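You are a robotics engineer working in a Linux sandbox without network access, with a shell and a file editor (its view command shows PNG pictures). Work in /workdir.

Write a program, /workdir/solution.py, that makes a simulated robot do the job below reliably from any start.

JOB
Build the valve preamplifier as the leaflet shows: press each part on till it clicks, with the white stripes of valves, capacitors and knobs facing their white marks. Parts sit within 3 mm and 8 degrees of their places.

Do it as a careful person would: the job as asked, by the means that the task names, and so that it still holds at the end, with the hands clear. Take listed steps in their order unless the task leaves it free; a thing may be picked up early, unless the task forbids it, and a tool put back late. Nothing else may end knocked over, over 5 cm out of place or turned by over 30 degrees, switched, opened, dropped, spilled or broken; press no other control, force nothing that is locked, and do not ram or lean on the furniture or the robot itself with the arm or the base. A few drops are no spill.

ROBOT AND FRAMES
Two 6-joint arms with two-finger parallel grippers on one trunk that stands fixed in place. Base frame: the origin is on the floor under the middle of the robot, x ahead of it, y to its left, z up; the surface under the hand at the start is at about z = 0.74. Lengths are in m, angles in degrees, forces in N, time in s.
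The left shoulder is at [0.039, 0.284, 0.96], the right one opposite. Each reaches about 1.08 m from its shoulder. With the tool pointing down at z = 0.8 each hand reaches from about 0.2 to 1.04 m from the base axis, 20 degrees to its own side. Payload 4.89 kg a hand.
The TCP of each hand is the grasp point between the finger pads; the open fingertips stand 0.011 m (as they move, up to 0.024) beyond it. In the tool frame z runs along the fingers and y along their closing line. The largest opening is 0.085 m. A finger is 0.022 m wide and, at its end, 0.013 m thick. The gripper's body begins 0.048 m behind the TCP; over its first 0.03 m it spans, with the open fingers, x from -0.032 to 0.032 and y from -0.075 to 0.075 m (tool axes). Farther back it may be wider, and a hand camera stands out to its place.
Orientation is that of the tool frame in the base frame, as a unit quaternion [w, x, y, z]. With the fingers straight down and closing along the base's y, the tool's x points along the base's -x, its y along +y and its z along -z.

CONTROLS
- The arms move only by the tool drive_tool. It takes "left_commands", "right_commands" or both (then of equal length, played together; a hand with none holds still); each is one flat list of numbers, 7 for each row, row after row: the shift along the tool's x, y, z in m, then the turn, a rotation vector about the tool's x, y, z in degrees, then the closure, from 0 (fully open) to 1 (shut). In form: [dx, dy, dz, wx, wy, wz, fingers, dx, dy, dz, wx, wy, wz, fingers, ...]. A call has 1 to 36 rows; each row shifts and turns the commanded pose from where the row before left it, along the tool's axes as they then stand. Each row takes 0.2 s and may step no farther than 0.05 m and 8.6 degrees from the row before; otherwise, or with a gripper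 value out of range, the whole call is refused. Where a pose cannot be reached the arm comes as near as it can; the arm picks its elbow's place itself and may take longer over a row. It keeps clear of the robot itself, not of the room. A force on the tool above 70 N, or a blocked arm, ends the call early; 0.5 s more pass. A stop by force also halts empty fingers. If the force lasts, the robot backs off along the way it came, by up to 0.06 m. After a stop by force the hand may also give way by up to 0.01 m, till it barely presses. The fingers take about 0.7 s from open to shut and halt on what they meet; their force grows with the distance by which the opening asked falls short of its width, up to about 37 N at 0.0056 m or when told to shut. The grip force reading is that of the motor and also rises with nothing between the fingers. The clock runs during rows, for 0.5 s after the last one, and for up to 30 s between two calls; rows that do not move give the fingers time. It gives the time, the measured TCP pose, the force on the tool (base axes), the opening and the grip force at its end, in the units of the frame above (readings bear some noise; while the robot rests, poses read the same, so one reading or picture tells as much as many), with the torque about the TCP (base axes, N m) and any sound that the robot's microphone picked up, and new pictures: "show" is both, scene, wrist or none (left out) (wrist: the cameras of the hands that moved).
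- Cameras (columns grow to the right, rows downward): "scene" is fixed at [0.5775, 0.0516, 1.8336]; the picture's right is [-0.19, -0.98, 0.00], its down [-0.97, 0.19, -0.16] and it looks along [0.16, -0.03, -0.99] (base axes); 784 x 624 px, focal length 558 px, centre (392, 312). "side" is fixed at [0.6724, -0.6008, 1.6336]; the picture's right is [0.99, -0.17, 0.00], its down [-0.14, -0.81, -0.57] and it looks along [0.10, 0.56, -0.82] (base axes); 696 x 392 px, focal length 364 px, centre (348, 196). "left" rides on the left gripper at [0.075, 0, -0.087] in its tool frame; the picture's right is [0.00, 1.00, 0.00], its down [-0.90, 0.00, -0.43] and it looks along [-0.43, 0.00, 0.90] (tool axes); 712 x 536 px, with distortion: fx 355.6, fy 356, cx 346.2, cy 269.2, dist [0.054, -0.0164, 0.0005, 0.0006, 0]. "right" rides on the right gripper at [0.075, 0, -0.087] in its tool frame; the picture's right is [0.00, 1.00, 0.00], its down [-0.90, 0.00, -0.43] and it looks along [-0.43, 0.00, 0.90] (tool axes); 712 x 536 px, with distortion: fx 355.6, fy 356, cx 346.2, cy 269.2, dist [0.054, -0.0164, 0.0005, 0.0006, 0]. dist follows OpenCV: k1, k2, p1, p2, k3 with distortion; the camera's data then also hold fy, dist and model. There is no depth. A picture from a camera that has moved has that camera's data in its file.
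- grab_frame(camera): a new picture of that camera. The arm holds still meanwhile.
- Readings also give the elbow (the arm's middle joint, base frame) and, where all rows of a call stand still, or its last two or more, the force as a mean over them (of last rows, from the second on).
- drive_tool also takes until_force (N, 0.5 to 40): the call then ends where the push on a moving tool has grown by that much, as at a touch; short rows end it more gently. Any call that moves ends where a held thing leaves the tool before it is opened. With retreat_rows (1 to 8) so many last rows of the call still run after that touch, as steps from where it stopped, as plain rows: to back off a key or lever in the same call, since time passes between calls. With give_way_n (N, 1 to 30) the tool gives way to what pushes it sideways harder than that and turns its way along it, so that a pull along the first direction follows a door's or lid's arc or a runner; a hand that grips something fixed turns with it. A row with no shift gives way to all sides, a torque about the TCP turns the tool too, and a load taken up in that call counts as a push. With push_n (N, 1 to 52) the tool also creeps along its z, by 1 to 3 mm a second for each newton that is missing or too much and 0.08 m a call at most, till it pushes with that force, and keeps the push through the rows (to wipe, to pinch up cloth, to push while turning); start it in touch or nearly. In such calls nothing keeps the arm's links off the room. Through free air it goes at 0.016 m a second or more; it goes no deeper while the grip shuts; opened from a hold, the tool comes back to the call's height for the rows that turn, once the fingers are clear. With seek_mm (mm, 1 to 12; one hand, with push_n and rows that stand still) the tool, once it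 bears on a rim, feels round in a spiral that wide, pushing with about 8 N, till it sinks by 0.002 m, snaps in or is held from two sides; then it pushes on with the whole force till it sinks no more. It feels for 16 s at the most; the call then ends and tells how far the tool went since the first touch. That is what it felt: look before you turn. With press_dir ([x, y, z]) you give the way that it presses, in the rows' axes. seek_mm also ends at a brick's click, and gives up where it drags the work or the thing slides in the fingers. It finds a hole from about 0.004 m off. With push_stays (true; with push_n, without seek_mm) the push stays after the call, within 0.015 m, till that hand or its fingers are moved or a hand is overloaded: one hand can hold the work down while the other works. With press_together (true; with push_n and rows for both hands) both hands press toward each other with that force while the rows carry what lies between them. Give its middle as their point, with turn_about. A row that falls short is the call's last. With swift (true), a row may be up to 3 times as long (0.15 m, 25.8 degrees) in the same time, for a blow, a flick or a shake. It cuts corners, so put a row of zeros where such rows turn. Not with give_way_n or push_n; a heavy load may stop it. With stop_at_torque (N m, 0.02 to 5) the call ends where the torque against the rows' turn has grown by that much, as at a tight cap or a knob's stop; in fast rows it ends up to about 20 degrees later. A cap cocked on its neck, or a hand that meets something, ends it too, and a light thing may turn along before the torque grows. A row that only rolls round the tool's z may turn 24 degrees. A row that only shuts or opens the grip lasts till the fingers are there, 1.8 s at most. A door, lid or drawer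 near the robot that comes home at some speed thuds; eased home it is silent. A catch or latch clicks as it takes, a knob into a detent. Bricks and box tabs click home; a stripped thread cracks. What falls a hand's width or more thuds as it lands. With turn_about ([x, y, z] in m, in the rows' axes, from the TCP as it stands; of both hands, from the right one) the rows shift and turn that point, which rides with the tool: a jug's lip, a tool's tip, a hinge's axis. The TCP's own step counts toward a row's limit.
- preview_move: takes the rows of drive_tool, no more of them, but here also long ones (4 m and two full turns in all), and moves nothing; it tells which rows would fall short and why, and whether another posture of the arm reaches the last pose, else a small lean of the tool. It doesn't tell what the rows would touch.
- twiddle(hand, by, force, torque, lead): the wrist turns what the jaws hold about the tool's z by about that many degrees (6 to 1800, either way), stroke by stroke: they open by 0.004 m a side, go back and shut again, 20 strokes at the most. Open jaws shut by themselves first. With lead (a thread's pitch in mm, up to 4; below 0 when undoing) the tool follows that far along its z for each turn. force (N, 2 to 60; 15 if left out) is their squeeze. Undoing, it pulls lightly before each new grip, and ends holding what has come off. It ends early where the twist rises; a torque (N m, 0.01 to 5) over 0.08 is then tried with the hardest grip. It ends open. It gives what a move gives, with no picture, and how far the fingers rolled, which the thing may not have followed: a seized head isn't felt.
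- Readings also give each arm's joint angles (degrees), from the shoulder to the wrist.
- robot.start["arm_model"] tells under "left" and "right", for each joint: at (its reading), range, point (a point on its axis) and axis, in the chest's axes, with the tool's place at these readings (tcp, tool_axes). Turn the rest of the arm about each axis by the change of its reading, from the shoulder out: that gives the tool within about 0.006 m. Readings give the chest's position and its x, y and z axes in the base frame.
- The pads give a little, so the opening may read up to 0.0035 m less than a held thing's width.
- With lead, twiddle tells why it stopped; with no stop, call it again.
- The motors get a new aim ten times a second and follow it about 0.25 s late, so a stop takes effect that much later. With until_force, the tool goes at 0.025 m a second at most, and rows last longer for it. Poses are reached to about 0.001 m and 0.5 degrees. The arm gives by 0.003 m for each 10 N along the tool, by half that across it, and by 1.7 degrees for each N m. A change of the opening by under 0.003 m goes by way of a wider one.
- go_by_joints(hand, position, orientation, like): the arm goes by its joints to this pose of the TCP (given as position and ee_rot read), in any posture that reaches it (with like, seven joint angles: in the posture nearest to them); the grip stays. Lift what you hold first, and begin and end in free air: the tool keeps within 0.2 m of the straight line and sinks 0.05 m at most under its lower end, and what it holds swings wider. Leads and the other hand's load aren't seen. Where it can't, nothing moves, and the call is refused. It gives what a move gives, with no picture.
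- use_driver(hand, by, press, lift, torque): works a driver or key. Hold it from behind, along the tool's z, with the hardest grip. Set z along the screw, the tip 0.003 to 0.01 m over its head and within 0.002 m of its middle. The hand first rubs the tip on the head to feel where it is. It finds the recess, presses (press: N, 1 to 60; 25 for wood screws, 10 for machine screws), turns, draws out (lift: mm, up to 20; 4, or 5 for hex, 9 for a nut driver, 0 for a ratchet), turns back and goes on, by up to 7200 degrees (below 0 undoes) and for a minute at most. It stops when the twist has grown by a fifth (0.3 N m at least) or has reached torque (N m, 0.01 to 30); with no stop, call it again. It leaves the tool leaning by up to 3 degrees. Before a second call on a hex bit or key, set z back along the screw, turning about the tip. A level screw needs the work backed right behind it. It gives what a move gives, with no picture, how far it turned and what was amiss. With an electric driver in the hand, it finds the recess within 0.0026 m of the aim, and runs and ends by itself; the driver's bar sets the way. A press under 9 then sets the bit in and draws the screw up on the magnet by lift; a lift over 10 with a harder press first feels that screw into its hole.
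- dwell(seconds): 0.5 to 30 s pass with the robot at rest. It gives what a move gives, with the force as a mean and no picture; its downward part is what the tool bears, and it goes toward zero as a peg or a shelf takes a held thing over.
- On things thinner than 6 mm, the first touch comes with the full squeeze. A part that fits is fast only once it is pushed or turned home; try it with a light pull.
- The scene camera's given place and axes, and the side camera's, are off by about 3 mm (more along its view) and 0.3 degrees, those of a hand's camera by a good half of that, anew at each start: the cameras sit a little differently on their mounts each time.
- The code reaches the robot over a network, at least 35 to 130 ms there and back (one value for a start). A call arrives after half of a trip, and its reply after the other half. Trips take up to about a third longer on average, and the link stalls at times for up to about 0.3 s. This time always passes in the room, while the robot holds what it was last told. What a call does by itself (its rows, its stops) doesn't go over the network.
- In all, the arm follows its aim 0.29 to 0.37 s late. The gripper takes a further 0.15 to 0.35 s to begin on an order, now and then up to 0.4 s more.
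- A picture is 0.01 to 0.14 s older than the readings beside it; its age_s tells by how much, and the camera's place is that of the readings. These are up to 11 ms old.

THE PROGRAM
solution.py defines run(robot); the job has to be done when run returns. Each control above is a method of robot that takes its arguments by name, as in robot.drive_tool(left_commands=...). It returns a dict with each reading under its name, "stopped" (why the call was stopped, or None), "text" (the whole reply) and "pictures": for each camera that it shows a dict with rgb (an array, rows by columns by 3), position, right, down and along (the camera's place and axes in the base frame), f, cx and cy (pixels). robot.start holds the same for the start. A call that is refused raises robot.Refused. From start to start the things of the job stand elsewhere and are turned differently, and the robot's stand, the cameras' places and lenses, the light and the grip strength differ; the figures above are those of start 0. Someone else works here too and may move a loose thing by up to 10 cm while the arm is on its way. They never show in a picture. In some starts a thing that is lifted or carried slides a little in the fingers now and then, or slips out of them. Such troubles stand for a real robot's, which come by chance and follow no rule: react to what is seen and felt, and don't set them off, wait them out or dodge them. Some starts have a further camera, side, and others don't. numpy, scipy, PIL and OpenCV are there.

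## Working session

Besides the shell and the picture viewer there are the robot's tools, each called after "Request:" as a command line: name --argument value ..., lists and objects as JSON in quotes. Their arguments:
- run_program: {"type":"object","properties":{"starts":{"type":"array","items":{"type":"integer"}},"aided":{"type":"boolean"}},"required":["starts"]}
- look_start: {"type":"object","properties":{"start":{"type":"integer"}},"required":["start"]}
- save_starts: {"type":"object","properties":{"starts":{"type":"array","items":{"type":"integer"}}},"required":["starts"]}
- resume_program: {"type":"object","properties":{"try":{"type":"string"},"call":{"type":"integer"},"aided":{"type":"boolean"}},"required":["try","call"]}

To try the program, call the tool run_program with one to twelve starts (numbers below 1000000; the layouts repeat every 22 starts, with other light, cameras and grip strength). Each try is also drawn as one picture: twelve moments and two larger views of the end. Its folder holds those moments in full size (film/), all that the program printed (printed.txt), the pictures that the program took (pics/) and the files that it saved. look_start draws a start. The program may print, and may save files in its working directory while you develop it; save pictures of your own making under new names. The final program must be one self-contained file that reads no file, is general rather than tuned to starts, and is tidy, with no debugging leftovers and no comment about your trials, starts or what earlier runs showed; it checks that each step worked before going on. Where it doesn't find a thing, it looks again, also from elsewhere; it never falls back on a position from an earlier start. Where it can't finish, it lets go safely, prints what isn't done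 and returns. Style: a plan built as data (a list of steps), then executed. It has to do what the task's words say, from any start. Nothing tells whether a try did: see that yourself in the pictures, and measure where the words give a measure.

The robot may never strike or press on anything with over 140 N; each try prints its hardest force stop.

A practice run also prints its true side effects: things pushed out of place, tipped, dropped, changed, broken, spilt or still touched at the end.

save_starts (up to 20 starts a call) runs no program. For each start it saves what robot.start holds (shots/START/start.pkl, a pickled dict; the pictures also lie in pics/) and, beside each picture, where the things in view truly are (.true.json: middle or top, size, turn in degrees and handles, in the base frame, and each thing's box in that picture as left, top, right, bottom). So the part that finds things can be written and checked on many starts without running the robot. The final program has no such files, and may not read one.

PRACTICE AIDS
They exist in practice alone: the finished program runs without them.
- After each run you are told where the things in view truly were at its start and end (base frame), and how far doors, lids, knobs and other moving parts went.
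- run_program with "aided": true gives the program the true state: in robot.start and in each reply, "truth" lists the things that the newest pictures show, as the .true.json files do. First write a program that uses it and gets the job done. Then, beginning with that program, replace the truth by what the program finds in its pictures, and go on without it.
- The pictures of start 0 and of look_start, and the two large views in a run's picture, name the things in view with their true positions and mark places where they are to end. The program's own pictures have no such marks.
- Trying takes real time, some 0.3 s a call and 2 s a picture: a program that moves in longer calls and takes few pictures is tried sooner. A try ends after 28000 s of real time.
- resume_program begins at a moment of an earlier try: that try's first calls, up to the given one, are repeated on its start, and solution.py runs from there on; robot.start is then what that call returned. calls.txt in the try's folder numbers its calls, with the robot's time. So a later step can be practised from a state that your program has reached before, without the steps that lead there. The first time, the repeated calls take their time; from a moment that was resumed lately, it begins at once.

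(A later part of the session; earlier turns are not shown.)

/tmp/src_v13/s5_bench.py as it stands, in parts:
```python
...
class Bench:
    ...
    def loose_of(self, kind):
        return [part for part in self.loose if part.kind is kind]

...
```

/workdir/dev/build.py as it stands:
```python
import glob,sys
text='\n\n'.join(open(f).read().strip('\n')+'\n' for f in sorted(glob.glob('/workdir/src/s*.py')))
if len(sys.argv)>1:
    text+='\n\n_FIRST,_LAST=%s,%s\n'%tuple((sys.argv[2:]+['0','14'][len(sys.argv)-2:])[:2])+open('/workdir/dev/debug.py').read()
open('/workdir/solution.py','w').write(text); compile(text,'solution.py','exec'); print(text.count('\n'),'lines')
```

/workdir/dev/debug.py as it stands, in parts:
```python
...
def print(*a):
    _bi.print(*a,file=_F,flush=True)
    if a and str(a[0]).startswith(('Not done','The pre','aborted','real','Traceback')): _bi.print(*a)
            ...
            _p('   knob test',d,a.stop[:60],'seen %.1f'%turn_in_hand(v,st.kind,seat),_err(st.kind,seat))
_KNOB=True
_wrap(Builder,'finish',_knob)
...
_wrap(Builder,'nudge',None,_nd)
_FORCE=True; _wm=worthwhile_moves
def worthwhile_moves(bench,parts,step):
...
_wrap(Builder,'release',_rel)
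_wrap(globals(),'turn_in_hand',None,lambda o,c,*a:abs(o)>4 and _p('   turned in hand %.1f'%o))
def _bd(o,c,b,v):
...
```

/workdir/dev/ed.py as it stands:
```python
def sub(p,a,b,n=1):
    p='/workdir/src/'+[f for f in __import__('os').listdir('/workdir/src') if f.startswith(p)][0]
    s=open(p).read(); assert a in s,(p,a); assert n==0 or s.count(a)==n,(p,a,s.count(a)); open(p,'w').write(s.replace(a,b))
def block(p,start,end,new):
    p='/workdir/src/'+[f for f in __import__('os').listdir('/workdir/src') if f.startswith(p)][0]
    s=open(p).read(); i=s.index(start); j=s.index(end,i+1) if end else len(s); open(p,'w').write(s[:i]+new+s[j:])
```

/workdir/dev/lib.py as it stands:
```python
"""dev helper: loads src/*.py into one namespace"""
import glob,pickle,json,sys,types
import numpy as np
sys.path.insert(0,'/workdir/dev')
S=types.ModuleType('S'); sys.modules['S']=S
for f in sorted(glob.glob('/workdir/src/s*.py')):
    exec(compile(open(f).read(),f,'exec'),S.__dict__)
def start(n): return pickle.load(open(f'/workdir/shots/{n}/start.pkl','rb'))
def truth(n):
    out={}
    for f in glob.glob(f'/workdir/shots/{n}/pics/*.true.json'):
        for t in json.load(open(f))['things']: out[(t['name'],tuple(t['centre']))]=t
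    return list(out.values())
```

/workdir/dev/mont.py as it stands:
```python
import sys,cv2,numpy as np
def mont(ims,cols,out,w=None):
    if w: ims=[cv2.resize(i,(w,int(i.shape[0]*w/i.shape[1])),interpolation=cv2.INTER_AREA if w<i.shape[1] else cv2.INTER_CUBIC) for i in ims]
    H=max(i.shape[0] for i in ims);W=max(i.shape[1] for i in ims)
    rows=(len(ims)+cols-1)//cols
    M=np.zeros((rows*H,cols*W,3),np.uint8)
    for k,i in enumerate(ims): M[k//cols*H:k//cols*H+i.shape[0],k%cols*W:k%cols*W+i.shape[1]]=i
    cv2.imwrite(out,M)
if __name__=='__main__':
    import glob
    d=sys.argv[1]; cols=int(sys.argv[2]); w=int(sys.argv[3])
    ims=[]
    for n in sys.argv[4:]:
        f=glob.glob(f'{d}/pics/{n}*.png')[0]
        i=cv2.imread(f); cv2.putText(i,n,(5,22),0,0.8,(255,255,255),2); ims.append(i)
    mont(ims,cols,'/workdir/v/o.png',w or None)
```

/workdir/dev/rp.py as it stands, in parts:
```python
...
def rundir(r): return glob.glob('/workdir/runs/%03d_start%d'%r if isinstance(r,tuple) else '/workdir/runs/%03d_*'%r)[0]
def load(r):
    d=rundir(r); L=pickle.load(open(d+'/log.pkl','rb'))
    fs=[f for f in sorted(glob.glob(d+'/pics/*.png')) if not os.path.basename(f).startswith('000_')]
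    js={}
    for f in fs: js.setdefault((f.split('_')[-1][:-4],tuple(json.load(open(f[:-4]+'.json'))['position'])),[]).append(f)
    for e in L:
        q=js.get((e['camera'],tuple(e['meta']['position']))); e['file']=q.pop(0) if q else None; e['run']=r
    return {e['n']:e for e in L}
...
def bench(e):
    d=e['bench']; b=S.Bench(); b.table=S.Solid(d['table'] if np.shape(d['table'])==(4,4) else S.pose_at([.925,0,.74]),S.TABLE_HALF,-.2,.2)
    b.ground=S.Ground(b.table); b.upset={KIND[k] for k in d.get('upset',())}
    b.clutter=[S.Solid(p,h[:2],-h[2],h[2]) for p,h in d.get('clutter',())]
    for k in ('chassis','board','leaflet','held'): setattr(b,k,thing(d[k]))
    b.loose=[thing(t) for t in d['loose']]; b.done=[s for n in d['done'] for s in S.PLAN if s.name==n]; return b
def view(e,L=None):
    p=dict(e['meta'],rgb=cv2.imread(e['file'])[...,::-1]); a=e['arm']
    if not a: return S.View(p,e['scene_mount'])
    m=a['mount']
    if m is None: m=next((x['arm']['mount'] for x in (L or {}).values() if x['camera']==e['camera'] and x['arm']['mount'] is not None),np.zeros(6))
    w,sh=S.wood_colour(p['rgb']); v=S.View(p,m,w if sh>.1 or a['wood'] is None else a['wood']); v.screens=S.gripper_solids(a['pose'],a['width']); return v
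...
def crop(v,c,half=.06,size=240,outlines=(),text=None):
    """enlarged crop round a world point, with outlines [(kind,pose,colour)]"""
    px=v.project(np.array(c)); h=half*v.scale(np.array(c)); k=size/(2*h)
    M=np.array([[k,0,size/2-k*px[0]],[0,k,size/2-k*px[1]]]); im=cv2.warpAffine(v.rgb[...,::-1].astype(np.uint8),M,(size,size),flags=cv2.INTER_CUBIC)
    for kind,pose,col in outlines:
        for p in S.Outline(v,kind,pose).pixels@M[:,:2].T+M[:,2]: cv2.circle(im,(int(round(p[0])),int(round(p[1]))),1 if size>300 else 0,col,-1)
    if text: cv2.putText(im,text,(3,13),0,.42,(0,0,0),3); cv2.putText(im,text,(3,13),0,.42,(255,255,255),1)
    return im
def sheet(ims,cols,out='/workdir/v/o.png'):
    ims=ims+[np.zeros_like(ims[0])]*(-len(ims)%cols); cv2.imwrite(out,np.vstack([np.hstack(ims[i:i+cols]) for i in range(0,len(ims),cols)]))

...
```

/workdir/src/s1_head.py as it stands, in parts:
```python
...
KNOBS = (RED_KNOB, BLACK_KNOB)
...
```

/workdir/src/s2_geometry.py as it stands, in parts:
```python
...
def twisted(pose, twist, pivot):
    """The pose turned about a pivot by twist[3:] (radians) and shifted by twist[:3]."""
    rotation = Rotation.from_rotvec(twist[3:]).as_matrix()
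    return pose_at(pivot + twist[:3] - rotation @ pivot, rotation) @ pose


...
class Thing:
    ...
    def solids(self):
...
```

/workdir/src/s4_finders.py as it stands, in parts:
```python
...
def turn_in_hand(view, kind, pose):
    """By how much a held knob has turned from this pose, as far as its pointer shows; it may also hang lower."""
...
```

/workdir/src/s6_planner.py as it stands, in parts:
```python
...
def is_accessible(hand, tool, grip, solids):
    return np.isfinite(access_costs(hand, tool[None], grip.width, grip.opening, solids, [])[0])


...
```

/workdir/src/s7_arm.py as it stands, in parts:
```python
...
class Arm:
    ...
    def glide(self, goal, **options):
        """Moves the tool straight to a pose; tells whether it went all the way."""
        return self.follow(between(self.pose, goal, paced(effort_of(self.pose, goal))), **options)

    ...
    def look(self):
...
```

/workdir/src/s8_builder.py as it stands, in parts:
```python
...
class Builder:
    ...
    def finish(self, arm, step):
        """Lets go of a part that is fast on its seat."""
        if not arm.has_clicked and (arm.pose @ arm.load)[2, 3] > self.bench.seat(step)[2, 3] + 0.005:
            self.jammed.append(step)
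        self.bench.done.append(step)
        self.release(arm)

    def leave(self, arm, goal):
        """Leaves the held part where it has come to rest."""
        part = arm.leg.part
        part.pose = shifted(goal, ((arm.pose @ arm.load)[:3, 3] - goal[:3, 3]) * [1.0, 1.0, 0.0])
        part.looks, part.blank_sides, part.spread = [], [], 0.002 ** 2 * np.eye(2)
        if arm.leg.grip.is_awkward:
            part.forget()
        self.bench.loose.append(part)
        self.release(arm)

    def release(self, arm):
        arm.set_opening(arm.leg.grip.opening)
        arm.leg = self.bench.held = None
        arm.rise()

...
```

Request:
run_program --starts '[123,110,113,117,118]' --aided true

```text
start 123: the program ran to its end; ended at 458 s after 166 calls; force stops 0; side effects: none; picture: runs/014_start123/film.png
truly, at the start (base frame, m): preamp chassis middle [0.824, -0.096, 0.774], turned 180.0 degrees; valve middle [0.906, 0.25, 0.78], turned -106.0 degrees; valve shield middle [0.731, -0.36, 0.774], turned 84.0 degrees; valve middle [0.797, 0.224, 0.78], turned -117.0 degrees; valve shield middle [0.835, -0.315, 0.774], turned 8.0 degrees; valve middle [0.622, -0.033, 0.78], turned 154.0 degrees; valve shield middle [0.844, -0.496, 0.774], turned 48.0 degrees; transformer middle [0.855, 0.156, 0.779], turned -82.0 degrees; transformer middle [1.008, 0.155, 0.774], turned -96.0 degrees; capacitor middle [0.679, 0.254, 0.754], turned -89.0 degrees; capacitor middle [1.03, -0.018, 0.754], turned -170.0 degrees; large knob middle [0.965, -0.522, 0.75], turned 112.0 degrees; small knob middle [0.652, -0.281, 0.75], turned -2.0 degrees; small knob middle [0.741, -0.288, 0.75], turned 46.0 degrees; large knob middle [0.982, -0.392,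 0.75], turned 16.0 degrees; valve board middle [0.81, 0.12, 0.748], turned -90.0 degrees
truly, at the end (base frame, m): preamp chassis middle [0.823, -0.096, 0.774], turned 180.0 degrees; valve middle [0.906, 0.25, 0.78], turned -106.0 degrees; valve shield middle [0.731, -0.36, 0.774], turned 84.0 degrees; valve middle [0.797, 0.224, 0.78], turned -117.0 degrees; valve shield middle [0.835, -0.315, 0.774], turned 8.0 degrees; valve middle [0.622, -0.033, 0.78], turned 154.0 degrees; valve shield middle [0.844, -0.496, 0.774], turned 48.0 degrees; transformer middle [0.855, 0.156, 0.779], turned -82.0 degrees; transformer middle [1.008, 0.155, 0.774], turned -96.0 degrees; capacitor middle [0.912, -0.092, 0.824], turned 180.0 degrees; capacitor middle [0.735, -0.091, 0.824], turned 180.0 degrees; large knob middle [0.965, -0.522, 0.75], turned 112.0 degrees; small knob middle [0.652, -0.281, 0.75], turned -2.0 degrees; small knob middle [0.864, -0.04, 0.807], turned 180.0 degrees; large knob middle [0.982, -0.392, 0.75], turned 16.0 degrees
The preamplifier is built.
real 632 in robot calls 499 pictures 48

start 110: the program ran to its end; ended at 403 s after 139 calls; force stops 0; side effects: none; picture: runs/014_start110/film.png
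truly, at the start (base frame, m): preamp chassis middle [0.809, -0.052, 0.774], turned -90.0 degrees; valve middle [0.658, 0.089, 0.78], turned 4.0 degrees; valve shield middle [0.959, -0.129, 0.774], turned 29.0 degrees; valve middle [0.627, 0.238, 0.78], turned -76.0 degrees; valve shield middle [0.821, -0.421, 0.774], turned 77.0 degrees; valve middle [0.987, 0.022, 0.78], turned 98.0 degrees; valve shield middle [0.793, -0.284, 0.774], turned -43.0 degrees; transformer middle [0.822, 0.392, 0.774], turned -134.0 degrees; transformer middle [1.016, 0.273, 0.774], turned -116.0 degrees; capacitor middle [0.801, 0.341, 0.754], turned 106.0 degrees; capacitor middle [0.771, 0.254, 0.771], turned -61.0 degrees; large knob middle [0.957, -0.233, 0.75], turned 116.0 degrees; small knob middle [0.686, 0.012, 0.75], turned 82.0 degrees; small knob middle [0.7, -0.357, 0.75], turned 82.0 degrees; large knob middle [0.641, -0.173, 0.75], turned 81.0 degrees; valve board middle [0.805, 0.217, 0.748], turned -91.0 degrees
truly, at the end (base frame, m): preamp chassis middle [0.809, -0.052, 0.774], turned -90.0 degrees; valve middle [0.658, 0.089, 0.78], turned 4.0 degrees; valve shield middle [0.959, -0.129, 0.774], turned 29.0 degrees; valve middle [0.627, 0.238, 0.78], turned -76.0 degrees; valve shield middle [0.821, -0.421, 0.774], turned 77.0 degrees; valve middle [0.987, 0.022, 0.78], turned 98.0 degrees; valve shield middle [0.793, -0.284, 0.774], turned -43.0 degrees; transformer middle [0.821, 0.391, 0.774], turned -141.0 degrees; transformer middle [1.016, 0.273, 0.774], turned -116.0 degrees; capacitor middle [0.804, -0.14, 0.824], turned -90.0 degrees; capacitor middle [0.805, 0.036, 0.824], turned -90.0 degrees; large knob middle [0.957, -0.233, 0.75], turned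 116.0 degrees; small knob middle [0.686, 0.012, 0.75], turned 82.0 degrees; small knob middle [0.753, -0.011, 0.807], turned -89.0 degrees; large knob middle [0.641, -0.173, 0.75], turned 81.0 degrees
The preamplifier is built.
real 575 in robot calls 465 pictures 42

start 113: the program ran to its end; ended at 426 s after 158 calls; force stops 0; side effects: none; picture: runs/014_start113/film.png
truly, at the start (base frame, m): preamp chassis middle [0.799, 0.032, 0.774], turned -91.0 degrees; valve middle [0.669, 0.134, 0.78], turned 137.0 degrees; valve shield middle [0.719, -0.307, 0.774], turned -43.0 degrees; valve middle [0.781, 0.246, 0.785], turned -116.0 degrees; valve shield middle [0.948, -0.21, 0.774], turned 82.0 degrees; valve middle [0.636, 0.217, 0.78], turned 134.0 degrees; valve shield middle [1.041, -0.288, 0.774], turned 60.0 degrees; transformer middle [0.939, 0.089, 0.774], turned -147.0 degrees; transformer middle [0.924, 0.243, 0.779], turned -97.0 degrees; capacitor middle [0.632, 0.003, 0.753], turned -63.0 degrees; capacitor middle [0.669, 0.451, 0.754], turned -14.0 degrees; large knob middle [0.896, -0.343, 0.75], turned 100.0 degrees; small knob middle [0.642, -0.236, 0.75], turned -147.0 degrees; small knob middle [0.892, -0.218, 0.75], turned -14.0 degrees; large knob middle [0.72, -0.165, 0.75], turned -51.0 degrees
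truly, at the end (base frame, m): preamp chassis middle [0.799, 0.032, 0.774], turned -91.0 degrees; valve middle [0.669, 0.134, 0.78], turned 137.0 degrees; valve shield middle [0.719, -0.307, 0.774], turned -43.0 degrees; valve middle [0.781, 0.246, 0.785], turned -116.0 degrees; valve shield middle [0.948, -0.21, 0.774], turned 82.0 degrees; valve middle [0.636, 0.217, 0.78], turned 134.0 degrees; valve shield middle [1.041, -0.288, 0.774], turned 60.0 degrees; transformer middle [0.752, -0.414, 0.774], turned 135.0 degrees; transformer middle [0.924, 0.243, 0.779], turned -97.0 degrees; capacitor middle [0.793, -0.056, 0.824], turned -91.0 degrees; capacitor middle [0.797, 0.12, 0.824], turned -91.0 degrees; large knob middle [0.896, -0.343, 0.75], turned 100.0 degrees; small knob middle [0.744, 0.073, 0.807], turned -93.0 degrees; small knob middle [0.892, -0.218, 0.75], turned -14.0 degrees; large knob middle [0.72, -0.165, 0.75], turned -51.0 degrees
The preamplifier is built.
real 624 in robot calls 492 pictures 44

start 117: the program ran to its end; ended at 414 s after 155 calls; force stops 0; side effects: none; picture: runs/014_start117/film.png
truly, at the start (base frame, m): preamp chassis middle [0.803, -0.02, 0.774], turned -86.0 degrees; valve middle [1.0, 0.087, 0.78], turned -6.0 degrees; valve shield middle [0.734, -0.441, 0.774], turned -158.0 degrees; valve middle [0.654, 0.019, 0.78], turned -39.0 degrees; valve shield middle [0.905, -0.32, 0.774], turned 66.0 degrees; valve middle [1.001, 0.032, 0.78], turned 156.0 degrees; valve shield middle [0.928, -0.237, 0.774], turned 104.0 degrees; transformer middle [0.98, -0.058, 0.774], turned -65.0 degrees; transformer middle [0.669, 0.341, 0.774], turned 52.0 degrees; capacitor middle [0.642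, 0.289, 0.754], turned 10.0 degrees; capacitor middle [0.841, 0.35, 0.754], turned -56.0 degrees; large knob middle [0.861, -0.238, 0.75], turned -58.0 degrees; small knob middle [0.667, -0.247, 0.75], turned -148.0 degrees; small knob middle [0.741, -0.235, 0.75], turned -14.0 degrees; large knob middle [0.662, -0.085, 0.75], turned -16.0 degrees; valve board middle [0.81, 0.22, 0.748], turned -90.0 degrees
truly, at the end (base frame, m): preamp chassis middle [0.803, -0.02, 0.774], turned -86.0 degrees; valve middle [1.0, 0.087, 0.78], turned -6.0 degrees; valve shield middle [0.734, -0.441, 0.774], turned -158.0 degrees; valve middle [0.654, 0.019, 0.78], turned -39.0 degrees; valve shield middle [0.905, -0.32, 0.774], turned 66.0 degrees; valve middle [1.001, 0.032, 0.78], turned 156.0 degrees; valve shield middle [0.928, -0.237, 0.774], turned 104.0 degrees; transformer middle [0.98, -0.058, 0.774], turned -65.0 degrees; transformer middle [0.669, 0.341, 0.774], turned 52.0 degrees; capacitor middle [0.805, -0.108, 0.824], turned -86.0 degrees; capacitor middle [0.793, 0.068, 0.824], turned -86.0 degrees; large knob middle [0.861, -0.238, 0.75], turned -58.0 degrees; small knob middle [0.744, 0.017, 0.807], turned -86.0 degrees; small knob middle [0.741, -0.235, 0.75], turned -14.0 degrees; large knob middle [0.662, -0.085, 0.75], turned -16.0 degrees
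The preamplifier is built.
real 595 in robot calls 461 pictures 45

start 118: the program ran to its end; ended at 553 s after 199 calls; force stops 0; side effects: none; picture: runs/014_start118/film.png
truly, at the start (base frame, m): preamp chassis middle [0.785, -0.155, 0.774], turned -88.0 degrees; valve middle [0.65, -0.054, 0.78], turned -111.0 degrees; valve shield middle [0.719, -0.393, 0.774], turned 39.0 degrees; valve middle [1.012, 0.005, 0.78], turned -111.0 degrees; valve shield middle [0.909, -0.476, 0.774], turned -72.0 degrees; valve middle [0.75, 0.305, 0.78], turned 26.0 degrees; valve shield middle [0.855, -0.363, 0.774], turned 55.0 degrees; transformer middle [0.927, 0.265, 0.774], turned -170.0 degrees; transformer middle [0.985, -0.122, 0.774], turned -65.0 degrees; capacitor middle [0.774, 0.27, 0.754], turned -101.0 degrees; capacitor middle [0.783, 0.231, 0.754], turned 75.0 degrees; large knob middle [0.665, -0.48, 0.75], turned 90.0 degrees; small knob middle [0.647, -0.391, 0.75], turned 147.0 degrees; small knob middle [0.638, -0.202, 0.75], turned -96.0 degrees; large knob middle [0.927, -0.231, 0.75], turned 89.0 degrees; valve board middle [0.81, 0.12, 0.748], turned -90.0 degrees
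truly, at the end (base frame, m): preamp chassis middle [0.785, -0.155, 0.774], turned -88.0 degrees; valve middle [0.65, -0.054, 0.78], turned -111.0 degrees; valve shield middle [0.719, -0.393, 0.774], turned 39.0 degrees; valve middle [1.012, 0.005, 0.78], turned -111.0 degrees; valve shield middle [0.909, -0.476, 0.774], turned -72.0 degrees; valve middle [0.75, 0.305, 0.78], turned 26.0 degrees; valve shield middle [0.855, -0.363, 0.774], turned 55.0 degrees; transformer middle [0.927, 0.265, 0.774], turned -170.0 degrees; transformer middle [0.985, -0.122, 0.774], turned -65.0 degrees; capacitor middle [0.777, -0.068, 0.824], turned -88.0 degrees; capacitor middle [0.785, -0.244, 0.824], turned -88.0 degrees; large knob middle [0.665, -0.48, 0.75], turned 90.0 degrees; small knob middle [0.647, -0.391, 0.75], turned 147.0 degrees; small knob middle [0.727, -0.118, 0.807], turned -88.0 degrees; large knob middle [0.927, -0.231, 0.75], turned 89.0 degrees
The preamplifier is built.
real 696 in robot calls 545 pictures 57
```

```bash
cd /workdir; for s in 123 110 113 117 118; do echo == $s; grep "NUDGE\|nudged\|knob test\|Setback\|seen [-+]\|draw out\|tilt 8[0-9]" runs/014_start$s/log.txt | sed 's/  */ /g' | cut -c1-190; done
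```

```text
== 123
 47 133 left capacitor: capacitor[0.672, 0.254, 0.753]L left NUDGE lean 8 axis -177 way [59.9, 2.9, 0.0] cost 0
 55 154 nudged, expect capacitor[0.732, 0.257, 0.753]L truth [([0.738, 0.256, 0.753], -90.0, 90)]
 77 219 left capacitor: capacitor[1.029, -0.023, 0.753]L right NUDGE lean 38 axis -79 way [-14.3, 73.6, 0.0] cost 0
 85 249 nudged, expect capacitor[1.014, 0.052, 0.753]L truth [([1.03, 0.044, 0.753], 177.0, 90)]
159 446 knob test 0 seen -0.5 err[-1.0, -0.0, 0.0] yaw0 tilt0/0
161 448 knob test 12 seen 10.4 err[-1.0, -0.0, 0.0] yaw-11 tilt0/0
163 450 knob test 0 seen 0.2 err[-1.0, -0.0, 0.0] yaw-1 tilt0/0
== 110
 57 185 left capacitor: capacitor[0.805, 0.343, 0.753]L left NUDGE lean 28 axis 16 way [-57.7, -16.5, 0.0] cost 0
 65 208 nudged, expect capacitor[0.747, 0.326, 0.753]L truth [([0.745, 0.317, 0.753], 115.0, 90), ([0.771, 0.254, 0.771], -61.0, 0)]
132 391 knob test 0 seen 2.5 err[-0.0, -0.0, -0.0] yaw-1 tilt0/0
134 393 knob test 12 stopped in row 4 (right hand): the torque grew by the amount seen 7.3 err[-0.0, -0.0, -0.0] yaw-6 tilt0/0
136 394 knob test 0 seen 3.1 err[-0.0, -0.0, -0.0] yaw-2 tilt0/0
== 113
 39 119 left capacitor: capacitor[0.627, 0.002, 0.753]L left NUDGE lean 18 axis -153 way [27.5, -53.4, 0.0] cost 0
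 47 143 nudged, expect capacitor[0.655, -0.051, 0.753]L truth [([0.66, -0.046, 0.753], -57.0, 90)]
 53 155 left capacitor: capacitor[0.672, 0.459, 0.753]L left NUDGE lean 50 axis 76 way [29.2, -7.0, 0.0] cost 0
 56 161 nudged, expect capacitor[0.672, 0.458, 0.753]L truth [([0.669, 0.451, 0.754], -14.0, 90)]
Setback: the right arm was stopped on its way
 69 198 seen +green transformer[0.948, 0.053, 0.78]
151 415 knob test 0 seen -1.3 err[1.0, 1.0, 0.0] yaw1 tilt0/0
153 417 knob test 12 stopped in row 4 (left hand): the torque grew by the amount seen 3.7 err[1.0, 1.0, 0.0] yaw-4 tilt0/0
155 418 knob test 0 seen -2.5 err[1.0, 1.0, 0.0] yaw2 tilt0/0
== 117
 56 170 left capacitor: capacitor[0.836, 0.347, 0.753]L left NUDGE lean 18 axis -146 way [24.8, 16.9, 0.0] cost 0
 64 188 nudged, expect capacitor[0.861, 0.364, 0.753]L truth [([0.87, 0.361, 0.753], -66.0, 90)]
148 402 knob test 0 seen 0.7 err[0.0, -1.0, 0.0] yaw-1 tilt0/0
150 404 knob test 12 stopped in row 4 (right hand): the torque grew by the amount seen 6.0 err[0.0, -1.0, 0.0] yaw-6 tilt0/0
152 405 knob test 0 seen 0.8 err[0.0, -1.0, 0.0] yaw-1 tilt0/0
== 118
 48 150 left capacitor: capacitor[0.788, 0.229, 0.753]L left NUDGE lean 28 axis -16 way [28.9, -8.2, 0.0] cost 0
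 57 173 nudged, expect capacitor[0.817, 0.221, 0.753]L truth [([0.774, 0.27, 0.754], -101.0, 90), ([0.808, 0.224, 0.753], 75.0, 90)]
 63 187 left capacitor: capacitor[0.77, 0.271, 0.753]L left NUDGE lean 50 axis 168 way [29.4, -6.2, 0.0] cost 0
 70 206 nudged, expect capacitor[0.798, 0.265, 0.753]L truth [([0.799, 0.273, 0.753], -92.0, 90), ([0.808, 0.224, 0.753], 75.0, 90)]
Setback: the fingers did not close on the capacitor
107 326 seen -capacitor[0.738, 0.244, 0.753]L +capacitor[0.614, 0.197, 0.753]L
116 356 left capacitor: capacitor[0.616, 0.197, 0.753]L right NUDGE lean 28 axis 132 way [44.5, 40.3, 0.0] cost 0
123 374 nudged, expect capacitor[0.661, 0.238, 0.753]L truth [([0.67, 0.227, 0.754], 30.0, 90), ([0.808, 0.224, 0.753], 75.0, 90)]
192 541 knob test 0 seen 0.6 err[-1.0, 0.0, -0.0] yaw-0 tilt0/0
194 543 knob test 12 seen 10.0 err[-1.0, 0.0, -0.0] yaw-10 tilt0/0
196 545 knob test 0 seen 0.4 err[-1.0, 0.0, -0.0] yaw-0 tilt0/0
```

```bash
cd /workdir; sed 's/  */ /g' runs/014_start118/log.txt | sed -n '7,24p' | cut -c1-170;  sed 's/  */ /g' runs/014_start113/log.txt | sed -n '8,18p' | cut -c1-170; sed 's/  */ /g' runs/014_start123/log.txt | sed -n '9,14p' | cut -c1-170
```

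```text
 63 187 left capacitor: capacitor[0.77, 0.271, 0.753]L left NUDGE lean 50 axis 168 way [29.4, -6.2, 0.0] cost 0
 70 206 nudged, expect capacitor[0.798, 0.265, 0.753]L truth [([0.799, 0.273, 0.753], -92.0, 90), ([0.808, 0.224, 0.753], 75.0, 90)]
 76 220 left capacitor: capacitor[0.794, 0.273, 0.753]L left tilt 90 h 21 w 26 to [0.752, 0.26, 0.753]L cost 15.9
 91 278 lowered 0.4 err[1.0, 1.0, -0.0] yaw-86 tilt90/90
 99 295 left capacitor: capacitor[0.738, 0.244, 0.753]L left tilt 60 h 34 w 26 seat cost 3.1
Setback: the fingers did not close on the capacitor
104 321 state [('l', [0.728, 0.235, 0.771], [13.0, 44.0, 99.0, 161.0, 115.0, 54.0], 0.0349)]
107 326 seen -capacitor[0.738, 0.244, 0.753]L +capacitor[0.614, 0.197, 0.753]L
116 356 left capacitor: capacitor[0.616, 0.197, 0.753]L right NUDGE lean 28 axis 132 way [44.5, 40.3, 0.0] cost 0
123 374 nudged, expect capacitor[0.661, 0.238, 0.753]L truth [([0.67, 0.227, 0.754], 30.0, 90), ([0.808, 0.224, 0.753], 75.0, 90)]
125 378 left capacitor: capacitor[0.666, 0.232, 0.753]L left tilt 60 h 34 w 26 seat cost 3.1
138 417 lowered 6.3 err[-0.0, 0.0, 0.0] yaw-0 tilt0/1
139 420 l push ok snap F [0.6, 0.4, 0.5] w 0.0268 [-0.0007, 0.0008, -0.0071]
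139 420 seated [-0.4, 0.4, 0.0]
141 423 right capacitor: capacitor[0.814, 0.222, 0.753]L left tilt 75 h 27 w 26 to [0.704, 0.156, 0.756] cost 8.7
153 459 lowered 1.5 err[0.0, 1.0, 2.0] yaw70 tilt0/1
157 466 right capacitor: capacitor[0.707, 0.155, 0.777] right tilt 0 h 35 w 26 seat cost 0.1
174 505 lowered 10.5 err[0.0, 0.0, 0.0] yaw-1 tilt0/1
 56 161 nudged, expect capacitor[0.672, 0.458, 0.753]L truth [([0.669, 0.451, 0.754], -14.0, 90)]
 56 161 left capacitor: green transformer[0.94, 0.09, 0.78] right tilt 30 h 44 w 37 to [0.753, -0.415, 0.751] cost 4.2
 66 191 r the held thing left the tool thud F [-0.4, 0.3, 0.8] w 0.0
Setback: the right arm was stopped on its way
 66 191 state [('r', [0.938, -0.13, 0.898], [11.0, 55.0, 55.0, 138.0, 94.0, 9.0], 0.0)]
 69 198 seen +green transformer[0.948, 0.053, 0.78]
 73 214 left capacitor: green transformer[0.949, 0.053, 0.78] right tilt 30 h 44 w 37 to [0.753, -0.415, 0.751] cost 3.9
 87 260 lowered 0.1 err[1.0, -1.0, -0.0] yaw0 tilt0/0
 89 263 left capacitor: capacitor[0.672, 0.458, 0.753]L left tilt 45 h 38 w 26 seat cost 3.0
 92 272 left capacitor: capacitor[0.672, 0.457, 0.753]L left tilt 45 h 38 w 26 seat cost 2.9
103 300 lowered 12.4 err[0.0, -0.0, 1.0] yaw1 tilt0/1
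 77 219 left capacitor: capacitor[1.029, -0.023, 0.753]L right NUDGE lean 38 axis -79 way [-14.3, 73.6, 0.0] cost 0
 85 249 nudged, expect capacitor[1.014, 0.052, 0.753]L truth [([1.03, 0.044, 0.753], 177.0, 90)]
 92 267 left capacitor: capacitor[1.028, 0.039, 0.753]L left tilt 90 h 16 w 53 to [0.693, 0.435, 0.753]L cost 17.9
106 310 lowered -0.1 err[-1.0, 0.0, -0.0] yaw-91 tilt90/90
112 322 left capacitor: capacitor[0.702, 0.156, 0.777] right tilt 15 h 34 w 26 seat cost 0.2
125 360 lowered 9.2 err[-0.0, -1.0, 0.0] yaw-3 tilt0/1
```

```bash
cd /workdir; dev/dv <<'E'
from rp import *
L=load((14,118)); ims=[]
calls={int(l.split()[0]):l.split()[1] for l in open(rundir((14,118))+'/calls.txt') if l.split()[0].isdigit()}
for n,e in L.items():
    if 76<n<118:
        print(n,calls.get(n),e['by'][1],[(t['centre'],t['yaw']) for t in e['truth'] if t['name']=='capacitor' and t['centre'][0]<.8])
        if 91<n<104: 
            b=bench(e); ims.append(crop(view(e,L),[.745,.25,.753],.08,300,[(S.CAPACITOR,p.pose,(0,255,0)) for p in b.loose_of(S.CAPACITOR)],str(n)))
sheet(ims,4)
E
```

```text
78 252.5 approach [([0.799, 0.273, 0.753], -92.0)]
86 268.4 deliver [([0.741, 0.249, 0.855], -47.0)]
95 283.9 inspect [([0.741, 0.248, 0.753], -45.0)]
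97 288.2 inspect [([0.741, 0.248, 0.753], -45.0)]
99 295.3 inspect [([0.741, 0.248, 0.753], -45.0)]
101 312.0 approach [([0.741, 0.248, 0.753], -45.0)]
107 326.3 persist [([0.619, 0.193, 0.753], -140.0)]
109 333.4 inspect [([0.619, 0.193, 0.753], -140.0)]
111 338.7 inspect [([0.619, 0.193, 0.753], -140.0)]
113 345.8 inspect [([0.619, 0.193, 0.753], -140.0)]
116 356.6 inspect [([0.619, 0.193, 0.753], -140.0)]
```

View /workdir/v/o.png

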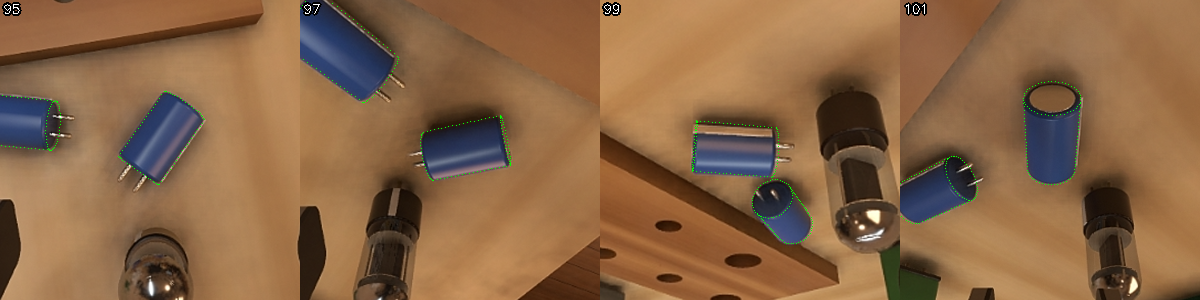

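```bash
cd /workdir; dev/dv <<'E'
from ed import *
sub('s8','''            self.jammed.append(step)
        self.bench.done.append(step)
        self.release(arm)
''','''            self.jammed.append(step)
        elif step.kind in KNOBS:
            self.line_up(arm, step)
        self.bench.done.append(step)
        self.release(arm)

    def line_up(self, arm, step):
        """Turns a seated knob till its pointer faces its mark."""
        seat = self.bench.seat(step)
        for _ in range(3):
            angle = turn_in_hand(arm.look(), step.kind, seat)
            tool = twisted(arm.pose, np.r_[np.zeros(5), -np.radians(angle)], seat[:3, 3])
            if not 3.5 < abs(angle) < 30.0 or not is_accessible(arm.hand, tool, arm.leg.grip, self.bench.solids()):
                break
            arm.glide(tool, stop_at_torque=0.6)
''')
E
sed -i 's/^_KNOB=True/_KNOB=False/; s/^_FORCE=True/_FORCE=False/; s/abs(o)>4 and/abs(o)>3 and/' dev/debug.py; python3 dev/build.py debug
```

```text
2390 lines
```

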